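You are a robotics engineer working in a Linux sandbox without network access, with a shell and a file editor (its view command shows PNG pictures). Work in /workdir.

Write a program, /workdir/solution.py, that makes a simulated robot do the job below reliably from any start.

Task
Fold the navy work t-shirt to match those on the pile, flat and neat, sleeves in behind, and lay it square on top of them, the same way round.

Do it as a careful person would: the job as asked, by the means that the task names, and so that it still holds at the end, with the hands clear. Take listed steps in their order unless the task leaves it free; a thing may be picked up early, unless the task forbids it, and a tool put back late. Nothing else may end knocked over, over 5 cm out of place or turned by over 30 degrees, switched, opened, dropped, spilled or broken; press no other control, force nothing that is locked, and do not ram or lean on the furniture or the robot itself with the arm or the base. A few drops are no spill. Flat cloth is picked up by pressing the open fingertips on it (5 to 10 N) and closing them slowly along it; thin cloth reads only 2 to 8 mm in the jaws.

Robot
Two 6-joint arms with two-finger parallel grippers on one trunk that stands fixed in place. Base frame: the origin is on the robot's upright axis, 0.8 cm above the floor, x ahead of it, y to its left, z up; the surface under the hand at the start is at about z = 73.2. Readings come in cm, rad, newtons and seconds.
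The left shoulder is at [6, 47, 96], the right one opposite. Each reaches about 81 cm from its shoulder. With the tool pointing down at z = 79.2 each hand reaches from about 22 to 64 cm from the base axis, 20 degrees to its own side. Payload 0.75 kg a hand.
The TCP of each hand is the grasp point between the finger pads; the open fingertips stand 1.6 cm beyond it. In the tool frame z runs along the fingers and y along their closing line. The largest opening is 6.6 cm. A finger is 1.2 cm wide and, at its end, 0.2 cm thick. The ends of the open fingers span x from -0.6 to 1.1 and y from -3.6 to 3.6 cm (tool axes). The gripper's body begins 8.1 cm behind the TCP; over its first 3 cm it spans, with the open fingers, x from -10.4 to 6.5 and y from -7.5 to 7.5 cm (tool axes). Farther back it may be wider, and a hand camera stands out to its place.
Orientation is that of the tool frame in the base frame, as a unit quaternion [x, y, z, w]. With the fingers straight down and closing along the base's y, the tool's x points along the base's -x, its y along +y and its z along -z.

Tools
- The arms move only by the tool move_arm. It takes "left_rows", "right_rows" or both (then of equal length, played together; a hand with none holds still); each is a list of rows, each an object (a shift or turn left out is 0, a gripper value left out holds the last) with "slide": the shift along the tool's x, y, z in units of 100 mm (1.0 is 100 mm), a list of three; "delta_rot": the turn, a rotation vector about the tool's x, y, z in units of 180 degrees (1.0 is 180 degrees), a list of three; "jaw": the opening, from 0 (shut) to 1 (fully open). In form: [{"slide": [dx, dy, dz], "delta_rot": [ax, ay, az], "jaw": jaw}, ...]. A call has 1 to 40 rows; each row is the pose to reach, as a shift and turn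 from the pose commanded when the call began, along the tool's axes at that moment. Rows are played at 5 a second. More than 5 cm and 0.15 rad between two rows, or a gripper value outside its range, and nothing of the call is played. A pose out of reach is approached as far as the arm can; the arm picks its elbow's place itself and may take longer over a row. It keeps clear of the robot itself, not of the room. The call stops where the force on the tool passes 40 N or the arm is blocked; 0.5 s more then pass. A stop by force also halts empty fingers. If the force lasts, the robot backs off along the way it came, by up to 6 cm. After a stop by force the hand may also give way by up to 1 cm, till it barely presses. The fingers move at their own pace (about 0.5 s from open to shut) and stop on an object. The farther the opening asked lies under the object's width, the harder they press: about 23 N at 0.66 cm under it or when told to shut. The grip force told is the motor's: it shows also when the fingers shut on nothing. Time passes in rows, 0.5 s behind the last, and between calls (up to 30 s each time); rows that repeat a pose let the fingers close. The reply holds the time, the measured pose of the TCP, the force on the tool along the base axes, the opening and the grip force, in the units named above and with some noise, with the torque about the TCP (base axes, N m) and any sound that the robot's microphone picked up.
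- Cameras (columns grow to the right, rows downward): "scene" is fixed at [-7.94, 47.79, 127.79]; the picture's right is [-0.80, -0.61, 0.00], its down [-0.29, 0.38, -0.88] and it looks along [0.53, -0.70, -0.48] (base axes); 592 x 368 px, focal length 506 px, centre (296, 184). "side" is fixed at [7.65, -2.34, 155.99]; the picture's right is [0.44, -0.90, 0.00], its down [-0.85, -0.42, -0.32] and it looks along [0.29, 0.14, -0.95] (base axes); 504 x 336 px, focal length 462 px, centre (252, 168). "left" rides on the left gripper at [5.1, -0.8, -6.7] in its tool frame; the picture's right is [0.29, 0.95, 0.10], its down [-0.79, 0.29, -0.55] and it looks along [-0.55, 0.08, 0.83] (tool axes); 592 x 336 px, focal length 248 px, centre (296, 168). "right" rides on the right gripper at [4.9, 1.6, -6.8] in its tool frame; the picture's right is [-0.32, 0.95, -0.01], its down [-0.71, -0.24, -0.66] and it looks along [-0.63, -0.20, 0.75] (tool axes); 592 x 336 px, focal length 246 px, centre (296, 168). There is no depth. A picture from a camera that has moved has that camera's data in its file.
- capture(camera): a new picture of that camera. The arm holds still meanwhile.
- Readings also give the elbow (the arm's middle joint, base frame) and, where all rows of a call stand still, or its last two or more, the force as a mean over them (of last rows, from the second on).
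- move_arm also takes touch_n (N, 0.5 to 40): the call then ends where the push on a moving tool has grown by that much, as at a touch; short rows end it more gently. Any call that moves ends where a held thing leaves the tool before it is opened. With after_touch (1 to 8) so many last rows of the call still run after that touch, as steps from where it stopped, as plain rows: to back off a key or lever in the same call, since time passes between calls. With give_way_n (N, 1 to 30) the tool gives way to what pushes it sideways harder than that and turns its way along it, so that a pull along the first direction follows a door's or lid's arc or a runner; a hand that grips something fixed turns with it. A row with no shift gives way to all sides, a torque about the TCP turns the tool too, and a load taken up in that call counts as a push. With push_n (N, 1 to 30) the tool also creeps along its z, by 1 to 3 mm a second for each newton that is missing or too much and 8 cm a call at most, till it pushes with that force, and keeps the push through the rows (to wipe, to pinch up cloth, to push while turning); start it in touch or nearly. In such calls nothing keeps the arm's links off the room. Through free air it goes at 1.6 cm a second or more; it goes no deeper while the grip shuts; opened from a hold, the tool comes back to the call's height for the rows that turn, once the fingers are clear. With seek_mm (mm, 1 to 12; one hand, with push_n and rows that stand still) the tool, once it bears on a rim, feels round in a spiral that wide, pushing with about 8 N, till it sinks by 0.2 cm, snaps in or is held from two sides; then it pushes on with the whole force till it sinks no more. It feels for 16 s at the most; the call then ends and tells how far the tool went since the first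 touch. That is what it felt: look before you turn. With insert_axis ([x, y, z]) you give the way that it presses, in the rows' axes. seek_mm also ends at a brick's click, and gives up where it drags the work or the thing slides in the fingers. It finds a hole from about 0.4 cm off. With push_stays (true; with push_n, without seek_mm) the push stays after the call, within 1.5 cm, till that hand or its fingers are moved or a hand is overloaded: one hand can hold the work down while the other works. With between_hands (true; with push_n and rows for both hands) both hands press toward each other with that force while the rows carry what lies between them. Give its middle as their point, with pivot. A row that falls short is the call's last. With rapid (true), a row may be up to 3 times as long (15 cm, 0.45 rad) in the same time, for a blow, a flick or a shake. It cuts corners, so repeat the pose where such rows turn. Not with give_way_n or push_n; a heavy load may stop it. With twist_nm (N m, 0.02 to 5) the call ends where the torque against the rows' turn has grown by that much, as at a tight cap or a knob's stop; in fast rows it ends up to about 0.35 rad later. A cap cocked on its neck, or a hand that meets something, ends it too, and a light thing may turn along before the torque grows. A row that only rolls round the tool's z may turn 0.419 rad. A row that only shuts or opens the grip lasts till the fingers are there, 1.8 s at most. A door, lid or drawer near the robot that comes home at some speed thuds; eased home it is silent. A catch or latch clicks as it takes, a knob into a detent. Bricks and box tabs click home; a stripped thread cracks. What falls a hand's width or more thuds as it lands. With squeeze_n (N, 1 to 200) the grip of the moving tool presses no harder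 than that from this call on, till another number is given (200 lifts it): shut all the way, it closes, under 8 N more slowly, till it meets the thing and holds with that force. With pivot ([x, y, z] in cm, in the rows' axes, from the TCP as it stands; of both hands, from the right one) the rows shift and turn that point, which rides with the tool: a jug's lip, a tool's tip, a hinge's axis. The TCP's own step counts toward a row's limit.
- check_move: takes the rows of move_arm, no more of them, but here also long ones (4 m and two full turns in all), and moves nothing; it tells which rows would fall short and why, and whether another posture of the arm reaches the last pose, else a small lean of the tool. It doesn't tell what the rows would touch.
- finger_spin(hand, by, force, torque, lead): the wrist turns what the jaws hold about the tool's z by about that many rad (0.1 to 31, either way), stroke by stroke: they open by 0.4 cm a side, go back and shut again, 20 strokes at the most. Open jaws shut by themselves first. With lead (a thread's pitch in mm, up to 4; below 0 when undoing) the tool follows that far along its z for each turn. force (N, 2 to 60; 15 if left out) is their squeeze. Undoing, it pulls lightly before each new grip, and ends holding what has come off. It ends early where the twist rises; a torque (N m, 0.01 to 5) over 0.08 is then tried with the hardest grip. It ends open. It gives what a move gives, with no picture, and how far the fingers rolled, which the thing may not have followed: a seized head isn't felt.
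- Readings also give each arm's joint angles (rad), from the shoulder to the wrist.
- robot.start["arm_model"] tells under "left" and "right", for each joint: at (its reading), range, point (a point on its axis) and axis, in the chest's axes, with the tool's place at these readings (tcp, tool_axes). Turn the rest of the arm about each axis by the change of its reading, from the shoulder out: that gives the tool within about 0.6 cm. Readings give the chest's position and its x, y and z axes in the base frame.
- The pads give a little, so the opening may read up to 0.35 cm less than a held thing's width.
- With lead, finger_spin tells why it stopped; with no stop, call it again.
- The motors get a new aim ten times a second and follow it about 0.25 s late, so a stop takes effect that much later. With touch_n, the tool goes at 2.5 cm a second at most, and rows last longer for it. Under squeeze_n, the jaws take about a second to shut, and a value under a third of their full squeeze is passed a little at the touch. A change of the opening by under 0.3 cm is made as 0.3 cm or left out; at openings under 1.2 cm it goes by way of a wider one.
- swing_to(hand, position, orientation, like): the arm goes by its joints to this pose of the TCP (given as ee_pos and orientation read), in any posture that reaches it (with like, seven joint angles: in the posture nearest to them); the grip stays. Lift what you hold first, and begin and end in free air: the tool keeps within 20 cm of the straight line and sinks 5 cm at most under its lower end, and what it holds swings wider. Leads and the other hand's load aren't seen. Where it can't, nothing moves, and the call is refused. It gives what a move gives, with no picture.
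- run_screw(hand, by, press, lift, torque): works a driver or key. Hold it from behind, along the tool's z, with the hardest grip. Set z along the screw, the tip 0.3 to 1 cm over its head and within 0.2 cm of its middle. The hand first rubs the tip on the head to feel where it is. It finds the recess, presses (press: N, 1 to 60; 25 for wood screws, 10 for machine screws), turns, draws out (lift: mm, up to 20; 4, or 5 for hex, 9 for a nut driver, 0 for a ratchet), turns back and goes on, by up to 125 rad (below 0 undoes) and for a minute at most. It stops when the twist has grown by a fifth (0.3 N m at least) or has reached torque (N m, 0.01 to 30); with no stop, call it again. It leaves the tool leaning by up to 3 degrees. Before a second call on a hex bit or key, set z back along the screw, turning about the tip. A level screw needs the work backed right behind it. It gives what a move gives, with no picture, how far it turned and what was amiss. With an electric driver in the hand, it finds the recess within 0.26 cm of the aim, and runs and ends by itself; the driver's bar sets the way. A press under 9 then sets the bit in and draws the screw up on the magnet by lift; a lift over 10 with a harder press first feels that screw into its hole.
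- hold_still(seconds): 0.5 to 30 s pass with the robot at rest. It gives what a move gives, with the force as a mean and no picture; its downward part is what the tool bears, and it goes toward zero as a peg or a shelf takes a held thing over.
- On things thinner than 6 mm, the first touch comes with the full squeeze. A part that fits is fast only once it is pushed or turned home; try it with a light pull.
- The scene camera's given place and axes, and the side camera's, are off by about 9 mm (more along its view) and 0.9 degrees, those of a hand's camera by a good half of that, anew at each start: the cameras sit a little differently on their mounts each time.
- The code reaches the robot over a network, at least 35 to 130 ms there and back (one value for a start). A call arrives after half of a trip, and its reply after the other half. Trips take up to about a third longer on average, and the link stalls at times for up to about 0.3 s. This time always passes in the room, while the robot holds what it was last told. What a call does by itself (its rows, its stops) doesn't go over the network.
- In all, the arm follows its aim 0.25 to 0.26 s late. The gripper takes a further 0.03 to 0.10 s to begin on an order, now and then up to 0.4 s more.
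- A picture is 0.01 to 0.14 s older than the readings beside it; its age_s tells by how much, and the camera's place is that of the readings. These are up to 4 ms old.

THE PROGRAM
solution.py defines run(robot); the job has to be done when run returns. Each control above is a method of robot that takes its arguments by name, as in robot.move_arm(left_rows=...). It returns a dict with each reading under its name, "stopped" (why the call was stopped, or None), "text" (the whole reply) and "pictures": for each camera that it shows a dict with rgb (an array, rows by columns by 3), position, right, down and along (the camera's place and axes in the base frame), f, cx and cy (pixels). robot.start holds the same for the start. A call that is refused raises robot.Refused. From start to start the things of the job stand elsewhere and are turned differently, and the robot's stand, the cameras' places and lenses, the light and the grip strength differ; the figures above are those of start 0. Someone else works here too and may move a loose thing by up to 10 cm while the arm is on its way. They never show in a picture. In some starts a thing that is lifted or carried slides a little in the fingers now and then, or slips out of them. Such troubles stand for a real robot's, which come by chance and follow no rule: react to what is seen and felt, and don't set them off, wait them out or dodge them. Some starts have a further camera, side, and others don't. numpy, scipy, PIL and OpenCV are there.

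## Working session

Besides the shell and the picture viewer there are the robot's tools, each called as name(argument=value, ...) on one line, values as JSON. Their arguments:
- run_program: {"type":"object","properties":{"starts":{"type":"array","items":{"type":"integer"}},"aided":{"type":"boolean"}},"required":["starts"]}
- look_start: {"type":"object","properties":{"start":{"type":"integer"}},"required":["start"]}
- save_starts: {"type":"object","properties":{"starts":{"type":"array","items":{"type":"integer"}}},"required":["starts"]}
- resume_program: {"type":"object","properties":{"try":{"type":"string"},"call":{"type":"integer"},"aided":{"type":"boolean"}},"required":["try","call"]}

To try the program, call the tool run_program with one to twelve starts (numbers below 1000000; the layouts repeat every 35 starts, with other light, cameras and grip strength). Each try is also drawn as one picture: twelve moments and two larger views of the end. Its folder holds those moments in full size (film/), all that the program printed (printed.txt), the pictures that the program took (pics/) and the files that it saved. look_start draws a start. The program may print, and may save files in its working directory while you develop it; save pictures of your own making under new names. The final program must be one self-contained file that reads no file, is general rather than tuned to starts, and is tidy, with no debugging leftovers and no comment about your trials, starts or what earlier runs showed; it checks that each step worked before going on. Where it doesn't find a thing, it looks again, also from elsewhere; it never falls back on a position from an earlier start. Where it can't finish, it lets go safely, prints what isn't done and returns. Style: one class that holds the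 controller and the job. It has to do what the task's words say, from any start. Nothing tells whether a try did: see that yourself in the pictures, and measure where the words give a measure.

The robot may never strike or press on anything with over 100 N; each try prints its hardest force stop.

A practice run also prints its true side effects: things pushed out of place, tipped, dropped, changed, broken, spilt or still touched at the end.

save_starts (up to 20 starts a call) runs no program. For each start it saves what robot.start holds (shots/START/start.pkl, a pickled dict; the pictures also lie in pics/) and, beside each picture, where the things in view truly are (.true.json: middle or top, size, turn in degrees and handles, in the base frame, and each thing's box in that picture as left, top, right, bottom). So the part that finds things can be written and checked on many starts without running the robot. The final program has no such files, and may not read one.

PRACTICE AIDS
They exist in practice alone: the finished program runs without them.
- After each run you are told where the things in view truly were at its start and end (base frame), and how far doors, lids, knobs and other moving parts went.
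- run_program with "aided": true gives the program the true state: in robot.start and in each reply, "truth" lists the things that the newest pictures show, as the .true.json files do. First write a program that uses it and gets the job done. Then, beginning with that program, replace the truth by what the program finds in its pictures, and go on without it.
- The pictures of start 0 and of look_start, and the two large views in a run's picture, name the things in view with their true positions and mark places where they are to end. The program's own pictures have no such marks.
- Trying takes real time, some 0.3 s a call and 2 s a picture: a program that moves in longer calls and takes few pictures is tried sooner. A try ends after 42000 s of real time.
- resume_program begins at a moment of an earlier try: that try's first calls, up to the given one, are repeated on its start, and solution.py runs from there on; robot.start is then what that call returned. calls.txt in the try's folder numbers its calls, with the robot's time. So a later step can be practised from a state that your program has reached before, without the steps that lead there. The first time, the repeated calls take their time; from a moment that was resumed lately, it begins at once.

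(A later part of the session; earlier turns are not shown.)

```bash
cd /workdir && cat src/1_head.py src/2_motion.py
```

```text
"""Folds a crumpled t-shirt like those on the pile and lays it square on top of them.

Lengths are in cm and headings in degrees, in the base frame; heights count from the table top.
"""
import itertools

import cv2
import numpy as np
from scipy import ndimage
from scipy.optimize import least_squares
from scipy.spatial.transform import Rotation

# The robot: arm lengths, the beam that carries the arms, and points round a gripper (tool axes, from the finger tips).
HANDS = ('left', 'right')
SIDE = {'left': 1, 'right': -1}
SHOULDER = {'left': np.array([6., 47., 96.]), 'right': np.array([6., -47., 96.])}
UPPER, FORE, WRIST, TIP, ELBOW_OFFSET, REACH = 30.59, 30.0, 19.98, 1.6, 0.197, 59.2
BEAM_X, BEAM_Z = 18.2, 87.2
HULL = np.array([*itertools.product((-10.4, -2, 6.5), (-7.5, 0, 7.5), (-9.7, -12.7)),
                 *itertools.product((-4, 4), (-4, 4), (-17, -21.6))])
UP = np.array([0., 0., 1.])

# Likely size of the errors that calibration finds. Arm: joint zeros, joint give, camera mount. Fixed camera: its pose.
ARM_DOUBT = np.r_[np.radians([.5, .5, .7, 2.5, 1.5, 3, .4, .4, 1.5, 1, .4, .4, .4]), .3, .3, .3]
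FIXED_DOUBT = np.diag([.01, .01, .01, .8, .8, .8])
ERRORS = {'left': slice(0, 16), 'right': slice(16, 32), 'scene': slice(32, 38), 'side': slice(38, 44)}

# The chart, a view of the table from straight above: its columns run along x, its rows along y.
CELL, ORIGIN, CHART = 0.2, np.array([6., -80.]), (440, 750)

# The shirt, lying flat: its width, its collar's width, and how far the fold across is from the hem.
HEM, COLLAR, HEM_TO_FOLD = 46.5, 14., 30.9

# The pile: its pose while the shirt is folded onto it, and the radius at which its friction acts when it turns.
DOCK, FRICTION_RADIUS = (np.array([48., -22.]), -55.), 13.2


class Setback(Exception):
    """A step has not worked."""


class Moved(Setback):
    """The shirt no longer lies as the last pictures showed it."""


def unit(v):
    return np.asarray(v, float) / max(np.linalg.norm(v), 1e-9)


def heading(angle):
    return np.array([np.cos(np.radians(angle)), np.sin(np.radians(angle))])


def bearing(v):
    return np.degrees(np.arctan2(v[1], v[0]))


def wrap(angle):
    return (angle + 180) % 360 - 180


def offset(point, angle, ahead, left=0.):
    """The place so far ahead and to the left of point, for someone who faces along angle."""
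    return np.asarray(point[:2], float) + ahead * heading(angle) + left * heading(angle + 90)


def arc(start, end, share):
    """The pose at that share of the steady shift and turn from one pose, a (place, heading), to another."""
    shift, turn = end[0] - start[0], end[1] - start[1]
    chord = share * np.sinc(share * turn / 360) / np.sinc(turn / 360) * np.linalg.norm(shift)
    return offset(start[0], bearing(shift) + (share - 1) * turn / 2, chord), start[1] + share * turn


def local(points, place, angle):
    """How far points lie ahead and to the left of a place, for someone who faces along angle."""
    return (np.asarray(points) - place) @ np.array([heading(angle), heading(angle + 90)]).T


def disk(radius):
    size = 2 * int(round(radius / CELL)) + 1
    return cv2.getStructuringElement(cv2.MORPH_ELLIPSE, (size, size))


def places(mask):
    """Where the set cells of a chart lie."""
    return ORIGIN + CELL * np.argwhere(mask)[:, ::-1]


def sample(chart, points):
    """What a chart holds at these places."""
    cells = np.clip(np.rint((np.asarray(points) - ORIGIN) / CELL).astype(int), 0, np.array(CHART) - 1)
    return chart[cells[..., 1], cells[..., 0]]


def attitude(yaw, lean=0., toward=0.):
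    """Tool axes: fingers down, turned by yaw, then leaned with the tips toward a bearing."""
    lean, toward = np.radians(lean), np.radians(toward)
    tilt = np.stack([lean * np.sin(toward), -lean * np.cos(toward), 0 * lean * toward], -1)
    turn = Rotation.from_rotvec(tilt) * Rotation.from_euler('z', yaw, degrees=True)
    return turn.as_matrix() @ np.diag([-1., 1., -1.])


def arm_shape(hand, tip, along):
    """For tools that point along these ways: wrist from the shoulder, upper arm's angle from upright, forearm's way."""
    wrist = tip - (WRIST + TIP) * along - SHOULDER[hand]
    span, out = np.linalg.norm(wrist, axis=1), np.hypot(wrist[:, 0], wrist[:, 1])
    bend = np.arccos(np.clip((span ** 2 - UPPER ** 2 - FORE ** 2) / (2 * UPPER * FORE), -1, 1))
    upper = np.arctan2(out, wrist[:, 2]) - np.arctan2(FORE * np.sin(bend), UPPER + FORE * np.cos(bend))
    return wrist, upper, np.c_[(np.sin(upper + bend) / out)[:, None] * wrist[:, :2], np.cos(upper + bend)]


def strain(hand, tip, axes, floor, reach=REACH):
    """How far each attitude is from being usable with the finger tips at tip; 0 where it is."""
    wrist, upper, fore = arm_shape(hand, tip, axes[:, :, 2])
    pitch = np.arccos(np.clip((fore * axes[:, :, 2]).sum(1), -1, 1))
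    hull = tip + np.einsum('nij,kj->nki', axes, HULL)
    beam = np.minimum(BEAM_X - hull[..., 0], BEAM_Z - hull[..., 2]).max(1)
    over = [np.linalg.norm(wrist, axis=1) - reach, 20 * (upper - ELBOW_OFFSET - 1.17), 10 * (pitch - 2.08), beam,
            floor + 2.0 - hull[..., 2].min(1)]
    return np.maximum(over, 0).sum(0)


def posture(hand, tip, yaw, floor, level=False):
    """The least leaning attitude that reaches tip, and its strain. level keeps both fingers equally high."""
    if level:
        lean = np.arange(-40., 48.)
        toward, cost = np.full(len(lean), float(yaw)), abs(lean)
    else:
        lean, side = (g.ravel() for g in np.meshgrid(np.arange(0., 110., 2.), np.arange(-180., 180., 15.)))
        toward = bearing(tip - SHOULDER[hand]) + side
        cost = lean * (1 + abs(side) / 300)
    axes = attitude(yaw, lean, toward)
    bad = strain(hand, tip, axes, floor, REACH - 1 if level else REACH)
    best = np.argmin(1e4 * bad + cost)
    return axes[best], bad[best]


def levers(hand, tip, axes, point):
    """How each of an arm's errors turns (rows 0 to 2) and shifts (rows 3 to 5) a point that rides on its tool."""
    (wrist,), _, (fore,) = arm_shape(hand, tip, axes[None, :, 2])
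    across = unit(np.cross(UP, wrist))
    pitch = np.cross(fore, axes[:, 2])
    pitch = unit(pitch * np.sign(pitch @ across) + 0.05 * across)
    hinges = np.array([UP, across, across, fore, pitch, axes[:, 2]])
    pivots = SHOULDER[hand] + np.array([0 * UP, 0 * UP, wrist - FORE * fore, wrist, wrist, wrist])
    joints = np.hstack([hinges, np.cross(hinges, point - pivots)]).T
    load = np.cross(hinges, tip - pivots)[:, 2] / [1, 50, 40, 10, 10, 1]
    return np.hstack([joints, (joints * load)[:, 1:5], np.kron(np.eye(2), axes)]) * ARM_DOUBT


class ShirtFolder:
    """The controller and the job."""

    def __init__(self, robot):
        self.robot = robot
        self.state = dict(robot.start)
        self.errors = np.zeros(ERRORS['side'].stop)
        self.sent = {h: self.reading(h) for h in HANDS}
        self.aim = dict(self.sent)
        self.yaw = dict.fromkeys(HANDS, 0.)
        self.table = 74.
        self.edge = self.size = self.print = self.height = self.home = self.pile = None

    # ---------------------------------------------------------------- moving

    def reading(self, hand):
        """The finger tips and the tool's axes as the motors tell them."""
        axes = Rotation.from_quat(self.state[hand + '_orientation']).as_matrix()
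        return np.array(self.state[hand + '_ee_pos']) + TIP * axes[:, 2], axes

    def amend(self, hand, pose, sign):
        """Turns a pose as read into the true one (sign 1), or a true one into what to ask for (sign -1)."""
        tip, axes = pose
        change = sign * levers(hand, tip, axes, tip)[:, :10] @ self.errors[ERRORS[hand]][:10]
        return tip + change[3:], Rotation.from_rotvec(change[:3]).as_matrix() @ axes

    def tip(self, hand):
        return self.amend(hand, self.reading(hand), 1)[0]

    def lag(self, hand):
        return self.aim[hand][0] - self.tip(hand)

    def holds(self, hand, width=0.04, force=1.5):
        return width < self.state[hand + '_gripper_width'] < 1.2 and self.state[hand + '_grip_force'] > force

    def easy_yaw(self, hand, place, yaw):
        """The yaw nearest to the given one with which both fingers reach down to a place."""
        return min(yaw + np.arange(-60., 61., 3.),
                   key=lambda a: 1e3 * posture(hand, np.r_[place, self.table - 0.5], a, self.table, True)[1] + abs(a - yaw))

    def swing(self, hand, tip, axes, yaw):
        """Takes an empty hand through free air to a pose."""
        pose = self.amend(hand, (np.array(tip, float), axes), -1)
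        self.state.update(self.robot.swing_to(hand=hand, position=(pose[0] - TIP * pose[1][:, 2]).tolist(),
                                              orientation=Rotation.from_matrix(pose[1]).as_quat().tolist()))
        self.sent[hand], self.aim[hand], self.yaw[hand] = pose, (np.array(tip, float), axes), yaw
        self.arrived([hand])

    def arrived(self, hands):
        """Raises a setback if the last move has ended early."""
        self.rep('move', hands)  #D
        why = self.state['stopped'] or next((k for k in self.state if 'out of reach' in k), None)
        if why:
            self.state = {k: v for k, v in self.state.items() if 'out of reach' not in k}
            for hand in HANDS if self.state['stopped'] else hands:
                self.sent[hand] = self.reading(hand)
                self.aim[hand] = self.amend(hand, self.sent[hand], 1)
            raise Setback(f'a move ended early ({why})')

    def glide(self, goals, step=4.5, jaw=None, hold=0, **options):
        """Moves along straight lines, step a row. goals: for each hand equally many (finger tips, tool axes)."""
        paths = {h: [self.sent[h]] for h in goals}
        for poses in zip(*goals.values()):
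            ends = {h: self.amend(h, pose, -1) for h, pose in zip(goals, poses)}
            moves = {h: (tip - paths[h][-1][0], Rotation.from_matrix(axes @ paths[h][-1][1].T).as_rotvec())
                     for h, (tip, axes) in ends.items()}
            count = 1 + int(max(max(np.linalg.norm(shift) / step, np.linalg.norm(turn) / 0.14) - 0.02
                                for shift, turn in moves.values()))
            for h, (shift, turn) in moves.items():
                tip, axes = paths[h][-1]
                paths[h] += [(tip + t * shift, Rotation.from_rotvec(t * turn).as_matrix() @ axes)
                             for t in np.arange(1, count + 1) / count]
        paths = {h: path[1:] + path[-1:] * hold for h, path in paths.items()}
        self.aim.update({h: poses[-1] for h, poses in goals.items()})
        grip = {} if jaw is None else {'jaw': float(jaw)}
        for first in range(0, max(map(len, paths.values())), 40):
            rows = {}
            for h, path in paths.items():
                (tip0, axes0), part = self.sent[h], path[first:first + 40]
                rows[h + '_rows'] = [
                    {'slide': (axes0.T @ (tip - tip0 - TIP * (axes - axes0)[:, 2]) / 10).tolist(),
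                     'delta_rot': (Rotation.from_matrix(axes0.T @ axes).as_rotvec() / np.pi).tolist(), **grip}
                    for tip, axes in part]
            self.state.update(self.robot.move_arm(**rows, **options))
            self.sent.update({h: path[:first + 40][-1] for h, path in paths.items()})
            self.arrived(list(goals))

    def go(self, ways, step=4.5, **options):
        """ways: for each hand equally many (x, y, height[, yaw]). The tools lean only as far as they must."""
        at = {h: np.r_[self.aim[h][0], self.yaw[h]] for h in ways}
        goals = {h: [] for h in ways}
        for points in zip(*ways.values()):
            ends = {h: np.r_[p, at[h][len(p):]] + [0, 0, self.table, 0] for h, p in zip(ways, points)}
            count = 1 + int(max(max(np.linalg.norm((ends[h] - at[h])[:3]) / (2 * step), abs(ends[h] - at[h])[3] / 45)
                                for h in ways))
            for h, t in itertools.product(ways, np.arange(1, count + 1) / count):
                *tip, yaw = at[h] + t * (ends[h] - at[h])
                goals[h].append((np.array(tip), posture(h, np.array(tip), yaw, self.table)[0]))
                if (b := strain(h, np.array(tip), goals[h][-1][1][None], self.table)[0]) > 0: log('  !! strain', h, np.array(tip), b)  #D
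            at = ends
        for h in ways:
            self.yaw[h] = at[h][3]
        self.glide(goals, step, **options)

    def carry(self, ways, **options):
        """Moves the hands that hold the shirt, and checks that they still do."""
        self.go(ways, **options)
        if not all(map(self.holds, ways)):
            raise Setback('the shirt has slipped out of the fingers')

    def press(self, spots, height=0., jaw=0., level=True, force=5., views=None):
        """Sets the finger tips down on what lies at about that height. spots: for each hand (place, yaw).

        With the views that the spots were chosen from, it first makes sure that the cloth still lies as they show it.
        """
        poses, above = {}, {}
        for h, (place, yaw) in spots.items():
            tip = np.r_[place, self.table + height]
            axes, bad = posture(h, tip, yaw, self.table + height, level)
            if bad > 0.8:
                raise Setback(f'the {h} hand cannot reach {np.round(place)}')
            tip += UP * max(-1.1 * axes[2, 0], 0.6 * axes[2, 0])
            poses[h], self.yaw[h] = (tip, axes), yaw
            tip = tip + 3 * UP - 8 * axes[:, 2]
            above[h] = [(tip, posture(h, tip, yaw, self.table, level)[0])]
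        self.glide(above, jaw=jaw)
        if views and self.has_moved(views, spots):
            raise Moved('the shirt keeps being moved')
        self.glide({h: [(tip + 2 * UP, axes)] for h, (tip, axes) in poses.items()})
        free = {h: self.state[h + '_force'][2] for h in spots}
        poses = {h: (tip + self.lag(h) * [0.7, 0.7, 0], axes) for h, (tip, axes) in poses.items()}
        give = {h: min(1, (np.linalg.norm(spots[h][0] - SHOULDER[h][:2]) / 40) ** 2) for h in spots}
        deeper = {h: [(tip + d * UP, axes) for d in (1.6, 0.9, 0.45 - 0.3 * give[h])] for h, (tip, axes) in poses.items()}
        for _ in range(16):
            try:
                self.glide(deeper)
            except Setback:
                if 'force' not in (self.state['stopped'] or ''):
                    raise
            lack = {h: force + free[h] - self.state[h + '_force'][2] for h in spots if self.lag(h)[2] > -0.9}
            deeper = {h: [(self.aim[h][0] - UP * give[h] * (0.25 + min(f, 6) / 15), self.aim[h][1])]
                      for h, f in lack.items() if f > 0}
            if not deeper:
                return
        raise Setback('the finger tips have met nothing')

    def pinch(self, spots, views, opening, enough, inward=(0, 0)):
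        """Pinches up flat cloth till the fingers hold enough of it, and tells where they did.

        spots: for each hand (place, yaw). enough: the least (width, force) of a good hold.
        inward: the shift from one try to the next.
        """
        spots, wanting = dict(spots), list(spots)
        for more in (0, 1, 2):
            self.press({h: spots[h] for h in wanting}, jaw=min(1, opening + 0.2 * more), force=5 + 2 * more,
                       views=None if more else views)
            down = {h: self.aim[h] for h in wanting}
            self.glide({h: [down[h]] * 2 for h in wanting}, jaw=0, squeeze_n=60)
            self.glide({h: [(tip + d * UP, axes) for d in (0.2, 1, 3)] for h, (tip, axes) in down.items()},
                       jaw=0, squeeze_n=200)
            log('PINCH', self.stage, more, {h: (self.state[h + '_gripper_width'], self.state[h + '_grip_force']) for h in wanting})  #D
            wanting = [h for h in wanting if not (self.holds(h, *enough) if more < 2 else self.holds(h))]
            if not wanting:
                return {h: place for h, (place, _) in spots.items()}
            self.glide({h: [(down[h][0] + 1.5 * UP, down[h][1])] for h in wanting}, jaw=opening)
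            for h in wanting:
                place = spots[h][0] + inward
                yaw = self.easy_yaw(h, place, spots[h][1])
                if posture(h, np.r_[place, self.table], yaw, self.table, True)[1] < 0.5:
                    spots[h] = place, yaw
        raise Setback('a pinch has caught no cloth')

    def let_go(self, ways, opening=0.45):
        """Opens the hands and lifts them off. ways: for each hand the level shift with which it leaves."""
        goals = {}
        for h, way in ways.items():
            tip, axes = self.aim[h]
            goals[h] = [(tip, axes), (tip + np.r_[0.5 * way, 0.6], axes)]
            goals[h] += [(p, posture(h, p, self.yaw[h], self.table)[0]) for p in tip + [(*way, 2.5), (*way, 8)]]
        self.glide(goals, jaw=opening)

    def feel(self, place, height):
        """The z of the surface at a place, by touch."""
        self.press({'right': (place, 0.)}, height + 0.6, jaw=0.2, level=False)
        z = self.tip('right')[2]
        self.go({'right': [(*place, 14)]})
        return z
```

```bash
cd /workdir && cat src/3_vision.py src/4_find.py
```

```text
    # ---------------------------------------------------------------- seeing

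    def shoot(self, camera):
        """A picture, with how the robot's errors bear on the pose of its camera."""
        view = dict(self.robot.capture(camera=camera)['pictures'][camera])
        view['position'] = np.array(view['position'], float)
        view['levers'] = np.zeros((6, len(self.errors)))
        view['levers'][:, ERRORS[camera]] = (levers(camera, *self.reading(camera), view['position'])
                                             if camera in HANDS else FIXED_DOUBT)
        self.keep(view, camera)  #D
        return view

    def look(self, spots, height=40.):
        """Pictures from above. spots: for each hand the place that it is to see."""
        goals = {}
        for h, spot in spots.items():
            way = np.asarray(spot, float) - SHOULDER[h][:2]
            for lean in (15., 10., 5., 0., -6., -12.):
                out = np.linalg.norm(way) + 5 - lean / 6 - height * np.tan(np.radians(24 - lean))
                tip = np.r_[offset(SHOULDER[h], bearing(way), np.clip(out, 26, 46)), self.table + height - 8]
                tip[0] = max(tip[0], 27)
                axes = attitude(bearing(way), lean, bearing(way) + 180)
                if strain(h, tip, axes[None], self.table)[0] == 0:
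                    break
            goals[h], self.yaw[h] = [(tip, axes)], bearing(way)
        self.glide(goals, jaw=1, hold=1)
        return [self.shoot(h) for h in spots]

    def search(self, find, *sights):
        """Looks at these spots, and then from elsewhere, till find has what it seeks. Gives the views and its result."""
        views = []
        for ahead, out in ((0, 0), (-8, 6), (7, -6)):
            for spots in sights:
                views += self.look({h: np.add(spot, (ahead, out * SIDE[h])) for h, spot in spots.items()})
            try:
                return views, find(views)
            except Setback as trouble:
                failure = trouble
                log('SEARCH', trouble)  #D
        raise failure

    def flatten(self, view, image, height):
        """Draws an image of a view onto the chart, as if all that it shows lay at that height."""
        change = view['levers'] @ self.errors
        axes = Rotation.from_rotvec(change[:3]).apply([view['right'], view['down'], view['along']])
        lens = np.array([[view['f'], 0, view['cx']], [0, view['f'], view['cy']], [0, 0, 1]])
        plane = np.c_[[CELL, 0, 0], [0, CELL, 0], np.r_[ORIGIN, self.table + height] - view['position'] - change[3:]]
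        return cv2.warpPerspective(image, lens @ axes @ plane, CHART, flags=cv2.INTER_LINEAR | cv2.WARP_INVERSE_MAP)

    def colours(self, view, height):
        """Charts of where one view shows navy cloth, and where something light: the table, or the print."""
        rgb = self.flatten(view, cv2.GaussianBlur(np.float32(view['rgb']), (0, 0), 0.7), height)
        some = rgb[::6, ::6].reshape(-1, 3)
        some = some[some.min(1) > 0]
        if len(some) < 50:
            return np.zeros((2, *rgb.shape[:2]), bool)
        white = np.median(some[some.min(1) >= max(np.percentile(some.min(1), (92, 99.3)) * (1, 0.75))], 0)
        red, green, blue = cv2.split(rgb / white + np.float32(0.03))
        navy = np.uint8((blue > 1.3 * red) & (blue > 1.2 * green))
        navy = cv2.dilate(cv2.morphologyEx(navy, cv2.MORPH_OPEN, disk(CELL)), disk(CELL)) > 0
        return navy, green > 0.6

    def chart(self, views, height=0.4):
        """Charts of the cloth, of the bare table round it and of the light print on it, as the views agree on them."""
        navy, light = np.any([self.colours(view, height) for view in views], 0)
        cloth = cv2.morphologyEx(np.uint8(navy), cv2.MORPH_CLOSE, disk(0.6)) > 0
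        cloth = ndimage.binary_fill_holes(cloth & ~light)
        self.show(views, height, cloth, light)  #D
        return cloth, light & ~cloth, light & cloth

    def has_moved(self, views, spots):
        """Whether the hands' cameras now show the cloth round these spots elsewhere than the views did."""
        cloth, bare, _ = self.chart(views)
        for h, (place, _) in spots.items():
            navy, light = self.colours(self.shoot(h), 0.4)
            clash = cv2.erode(np.uint8(cloth & light & ~navy | bare & navy), disk(1.2))
            near = np.linalg.norm(places(clash) - place, axis=1) < 6
            log('moved', h, near.sum(), 'depth %.1f' % max([0, *sample(CELL * ndimage.distance_transform_edt(cloth & light | bare & navy), place + np.argwhere(disk(6)) * CELL - 6)]))  #D
            if near.any():
                return True
        return False

    def landmarks(self, view):
        """Marks on the cloth that can be found again in other views: chart places, rays as read, descriptions."""
        grey = np.log(self.flatten(view, np.float32(view['rgb']).mean(2), 3) + 12)
        grey = np.uint8(np.clip(128 + 170 * (grey - cv2.GaussianBlur(grey, (0, 0), 12)), 0, 255))
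        near = cv2.morphologyEx(np.uint8(self.colours(view, 3)[0]), cv2.MORPH_CLOSE, np.ones((31, 31)))
        sift = cv2.SIFT_create(600, contrastThreshold=0.02)
        marks = {k.pt: cv2.KeyPoint(*k.pt, k.size, 0, k.response, k.octave)
                 for k in sift.detect(grey, cv2.dilate(near, disk(0.4)))}
        if len(marks) < 6:
            return None
        marks, looks = sift.compute(grey, list(marks.values()))
        spots = ORIGIN + CELL * np.array([k.pt for k in marks])
        rays = np.c_[spots, np.full(len(spots), self.table + 3)] - view['position']
        return spots, rays / np.linalg.norm(rays, axis=1)[:, None], np.sqrt(looks / looks.sum(1)[:, None])

    def calibrate(self, views):
        """Finds the errors of arms and cameras, and a first table height, by making the views' rays meet."""
        self.errors[:] = 0
        found = [(i, marks) for i, marks in enumerate(map(self.landmarks, views)) if marks]
        pairs = []
        for (i, (spots_i, rays_i, looks_i)), (j, (spots_j, rays_j, looks_j)) in itertools.combinations(found, 2):
            unlike = np.sqrt(np.maximum(2 - 2 * looks_i @ looks_j.T, 0))
            unlike[np.linalg.norm(spots_i[:, None] - spots_j, axis=2) > 14] = 9
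            match, (best, second) = unlike.argmin(1), np.sort(unlike, 1)[:, :2].T
            good = np.flatnonzero((best < np.minimum(0.78 * second, 0.5)) & (best == unlike.min(0)[match]))
            if len(good) >= 6:
                pairs += [(i, j, rays_i[k], rays_j[match[k]]) for k in good[::max(1, len(good) // 30)]]
        if len(pairs) < 200:
            return False
        i, j, rays_i, rays_j = map(np.array, zip(*pairs))
        effects, cameras = np.array([v['levers'] for v in views]), np.array([v['position'] for v in views])

        def meet(errors):
            change = effects @ errors
            turns, eyes = Rotation.from_rotvec(change[:, :3]), cameras + change[:, 3:]
            a, b, base = turns[i].apply(rays_i), turns[j].apply(rays_j), eyes[j] - eyes[i]
            normal, off_a, off_b = np.cross(a, b), np.cross(base, a), np.cross(base, b)
            miss = (normal * base).sum(1) / np.sqrt((off_a ** 2 + off_b ** 2).sum(1))
            return miss, eyes[i, 2] + a[:, 2] * (off_b * normal).sum(1) / (normal ** 2).sum(1)

        def costs(errors, scale):
            miss = meet(errors)[0] / scale
            return np.r_[np.sign(miss) * np.sqrt(2 * np.log1p(miss ** 2 / 2)), errors]

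        for scale in (0.05, 0.015, 0.004):
            self.errors = least_squares(costs, self.errors, args=(scale,), max_nfev=25).x
        miss, z = meet(self.errors)
        self.table = np.percentile(z[abs(miss) < 0.005], 10) - 0.6
        self.aim = {h: self.amend(h, self.sent[h], 1) for h in HANDS}
        log('calibrated', len(miss), 'inliers %.2f' % np.mean(abs(miss) < 0.008), 'z', np.percentile(z[abs(miss) < 0.005], [5, 10, 50]))  #D
        return np.mean(abs(miss) < 0.008) > 0.75

    @staticmethod
    def outline(mask):
        """The border of the largest patch of a chart, counterclockwise, a point each CELL."""
        contours = cv2.findContours(np.uint8(mask), cv2.RETR_EXTERNAL, cv2.CHAIN_APPROX_NONE)[0]
        border = max(contours, key=cv2.contourArea, default=())
        if len(border) < 200:
            raise Setback('the cloth is not in sight')
        line = ORIGIN + CELL * border[::1 if cv2.contourArea(border, True) > 0 else -1, 0]
        line = ndimage.gaussian_filter1d(line, 1, axis=0, mode='wrap')
        run = np.r_[0, np.cumsum(np.linalg.norm(np.diff(line, axis=0), axis=1))]
        return np.transpose([np.interp(np.arange(0, run[-1], CELL), run, c) for c in line.T])

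    @staticmethod
    def corners(line, bare, least):
        """The indices at which an outline turns outward by at least that angle, with bare table round it."""
        span = int(1.6 / CELL)
        before, after = line - np.roll(line, span, 0), np.roll(line, -span, 0) - line
        turn = wrap(bearing(after.T) - bearing(before.T))
        peaks = np.flatnonzero((turn > least) & (turn == ndimage.maximum_filter1d(turn, 2 * span, mode='wrap')))
        clear = sample(cv2.dilate(np.uint8(bare), disk(1.4)), line)
        return [k for k in peaks if clear.take(range(k - span, k + span), mode='wrap').mean() > 0.85]

    @staticmethod
    def patches(cloth):
        """The separate things in a chart of cloth, also where they touch, the largest first."""
        cores, count = ndimage.label(ndimage.distance_transform_edt(cloth) > 9 / CELL)
        nearest = ndimage.distance_transform_edt(cores == 0, return_distances=False, return_indices=True)
        owner = cores[tuple(nearest)] * ndimage.binary_propagation(cores, mask=cloth)
        return sorted((owner == k + 1 for k in range(count)), key=np.sum, reverse=True)

    # ---------------------------------------------------------------- finding

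    def find_edge(self, views):
        """The table's near edge, as x over y."""
        cloth, bare, _ = self.chart(views, 0)
        top = cv2.morphologyEx(np.uint8(cloth | bare), cv2.MORPH_CLOSE, disk(1))
        line = self.outline(cv2.morphologyEx(top, cv2.MORPH_OPEN, disk(3)))
        ys = [y for y in range(-40, 41, 2) if np.any(abs(line[:, 1] - y) < 0.5)]
        near = np.float32([(line[abs(line[:, 1] - y) < 0.5, 0].min(), y) for y in ys])
        dx, dy, x, y = cv2.fitLine(near, cv2.DIST_L1, 0, 0.01, 0.01).ravel()
        return np.poly1d([dx / dy, x - y * dx / dy])

    @staticmethod
    def badge(marks):
        """The middle of the largest solid patch of print, if there is one."""
        labels, count = ndimage.label(cv2.morphologyEx(np.uint8(marks), cv2.MORPH_OPEN, disk(1.6)))
        return places(max((labels == k + 1 for k in range(count)), key=np.sum)).mean(0) if count else None

    def measure_pile(self, views):
        """Finds the pile, the printed patch that is all but a rectangle, and takes its measures."""
        cloth, _, marks = self.chart(views, 2.5)
        for patch in self.patches(cloth):
            points, badge = places(patch), self.badge(marks & patch)
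            middle, size, angle = cv2.minAreaRect(np.float32(points))
            if badge is None or len(points) * CELL ** 2 < 0.82 * np.prod(size) or not 1.1 < max(size) / min(size) < 1.6:
                continue
            angle += 90 * (size[0] < size[1])
            angle += 180 * ((places(marks & patch).mean(0) - badge) @ heading(angle) > 0)
            band = abs((points - middle) @ heading(angle)) < 10
            self.size = np.array([max(size), band.sum() * CELL ** 2 / 20])
            self.pile = np.array(middle), wrap(angle)
            self.print = local(places(marks & patch)[::12], *self.pile)
            log('pile', self.pile, self.size, local(badge, *self.pile), len(self.print))  #D
            return
        raise Setback('the pile is not in sight')

    @staticmethod
    def match(terms, middle, angle, spin=2.):
        """The pose, near the given one, at which sets of points cover most of their charts, and that sum of shares."""
        terms = [(cv2.GaussianBlur(np.float32(chart), (0, 0), 2), points) for chart, points in terms]
        for step, count in ((0.8, 18), (0.15, 8)):
            grid = middle + step * np.array(list(itertools.product(range(-count, count + 1), repeat=2)))
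            fits = []
            for a in angle + spin * step * np.arange(-count, count + 1):
                turn = np.array([heading(a), heading(a + 90)])
                score = sum(sample(chart, grid[:, None] + points @ turn).mean(1) for chart, points in terms)
                fits.append((score.max(), a, grid[score.argmax()]))
            fit, angle, middle = max(fits, key=lambda f: f[0])
        return middle, angle, fit

    def match_pile(self, views, middle, angle, height=2.5):
        """The pose, near the given one, at which the pile's rim and print fit the pictures best, and how well."""
        cloth, bare, marks = self.chart(views, height)
        t = np.linspace(-0.85, 0.85, 12)
        rim = np.concatenate([np.c_[t, 0 * t + s][:, ::d] for s in (-1, 1) for d in (1, -1)])
        outward = np.trunc(rim)
        rim = rim * self.size / 2
        collar = outward[:, 0] > 0
        inner = np.r_[rim - outward * np.where(collar, 4.5, 0.6)[:, None], rim * 0.5]
        middle, angle, fit = self.match([(bare, rim + outward * 0.6), (cloth - 2. * bare - 1, inner), (marks, self.print)], middle, angle)
        self.dots([offset(middle, angle, *(self.size / 2 * s)) for s in ((1, 1), (1, -1), (-1, -1), (-1, 1))], closed=True)  #D
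        return middle, angle, fit

    def beside_pile(self, cloth, margin=2.):
        """A chart of cloth without the pile."""
        corners = [offset(*self.pile, *((self.size / 2 + margin) * s)) for s in ((1, 1), (1, -1), (-1, -1), (-1, 1))]
        labels, _ = ndimage.label(cv2.fillConvexPoly(np.uint8(cloth), np.int32((corners - ORIGIN) / CELL), 0))
        return labels == 1 + np.bincount(labels.ravel(), minlength=2)[1:].argmax()

    def hem_corners(self, views):
        """The two corners of the heap that lie toward the robot, far apart: for each hand its own."""
        cloth, bare, _ = self.chart(views)
        line = self.outline(self.beside_pile(cloth))
        x, y = places(np.ones_like(bare)).T
        corners = line[self.corners(line, bare | (x < self.edge(y) + 0.5).reshape(bare.shape), 42)]
        self.dots(corners, (0, 255, 255))  #D
        pairs = [(a, b) for a, b in itertools.permutations(corners, 2)
                 if HEM / 2 < np.linalg.norm(a - b) < HEM + 2 and abs(bearing(a - b) - 90) < 70
                 and max((line - a) @ heading(bearing(a - b) + 90)) < 6]
        if not pairs:
            raise Setback('the corners of the hem are not in sight')
        return dict(zip(HANDS, min(pairs, key=lambda pair: sum(p[0] - self.edge(p[1]) for p in pair)
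                                   - 0.7 * np.linalg.norm(pair[0] - pair[1]))))

    def waist(self, views, corners):
        """On the shirt laid with its hem flat: where the fold across meets each side. corners are guesses."""
        cloth, bare, _ = self.chart(views)
        shirt = self.beside_pile(cloth, 0.5)
        rim = np.array([(0, y) for y in np.arange(-0.9, 1, 0.1)] + [(-x, y) for x in np.arange(0.05, 1, 0.1) for y in (-1, 1)])
        outer, inner = (rim * (HEM_TO_FOLD, HEM / 2 + gap) + (gap, 0) for gap in (1.5, -2))
        middle, _, fit = self.match([(bare, outer), (shirt, inner)], (corners['left'] + corners['right']) / 2,
                                    axis := bearing(corners['left'] - corners['right']) - 90, 0.7)
        log('waist fit %.2f' % fit, middle - (corners['left'] + corners['right']) / 2)  #D
        line, ends = self.outline(shirt), {}
        for h in HANDS:
            ahead, out = (local(line, middle, axis) * (1, SIDE[h]) - (0, HEM / 2)).T
            hem = ahead[(abs(ahead) < 6) & (abs(out + 5.5) < 3)]
            side = out[(abs(ahead + HEM_TO_FOLD - 5) < 5) & (abs(out) < 7)]
            if fit < 1.4 or min(len(hem), len(side)) < 15:
                raise Setback('the lower half of the shirt does not lie flat')
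            ends[h] = offset(middle, axis, np.median(hem) - HEM_TO_FOLD, (HEM / 2 + np.median(side) - 2.2) * SIDE[h])
        self.dots(ends.values())  #D
        return ends

    def shoulder(self, views, neck, axis):
        """On the shirt folded in half: where the left fold starts, near the shoulder. neck and axis are guesses."""
        cloth, bare, marks = self.chart(views)
        shirt = self.beside_pile(cloth, 0.5)
        middle, angle, fit = self.match([(marks & shirt, self.print)], offset(neck, axis, 18), axis + 180, 0.7)
        if fit < 0.3:
            raise Setback('the print is not in sight')
        line = self.outline(shirt)
        tip = offset(middle, angle, self.size[0] / 2 + 0.5, -COLLAR / 2)
        tips = [p for p in line[self.corners(line, bare, 30)] if np.linalg.norm(p - tip) < 4]
        log('shoulder: print', middle, 'axis %.1f fit %.2f' % (angle - 180, fit), 'tips', [local(p, middle, angle) for p in tips])  #D
        tip = min(tips, key=lambda p: np.linalg.norm(p - tip), default=tip)
        axis = bearing(middle - tip) + np.degrees(np.arctan(COLLAR / (self.size[0] + 1)))
        spot = offset(tip, axis, 8, (self.size[1] - COLLAR) / 2 - 0.3)
        self.dots([middle, tip, spot]); log('shoulder: tip', tip, 'axis %.1f' % axis, spot)  #D
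        return spot

    def fold_end(self, views, corner):
        """On the shirt folded in half: where the left fold ends, near the far edge. corner is a guess."""
        cloth, bare, _ = self.chart(views)
        line = self.outline(cloth)
        ends = [k for k in self.corners(line, bare, 30) if np.linalg.norm(line[k] - corner) < 12]
        if not ends:
            raise Setback('the corner of the fold is not in sight')
        end = max(ends, key=lambda k: line[k] @ heading(55))
        fold = line.take(range(end, end - int(20 / CELL), -1), 0, mode='wrap')
        k = np.argmax(np.linalg.norm(fold - line[end], axis=1) > (HEM - self.size[1]) / 2 + 1.7)
        spot = offset(fold[k], bearing(fold[k + 25] - fold[k - 25]) + 90, -1.2)
        self.dots([line[end], spot]); log('fold end', line[end], spot)  #D
        return spot
```

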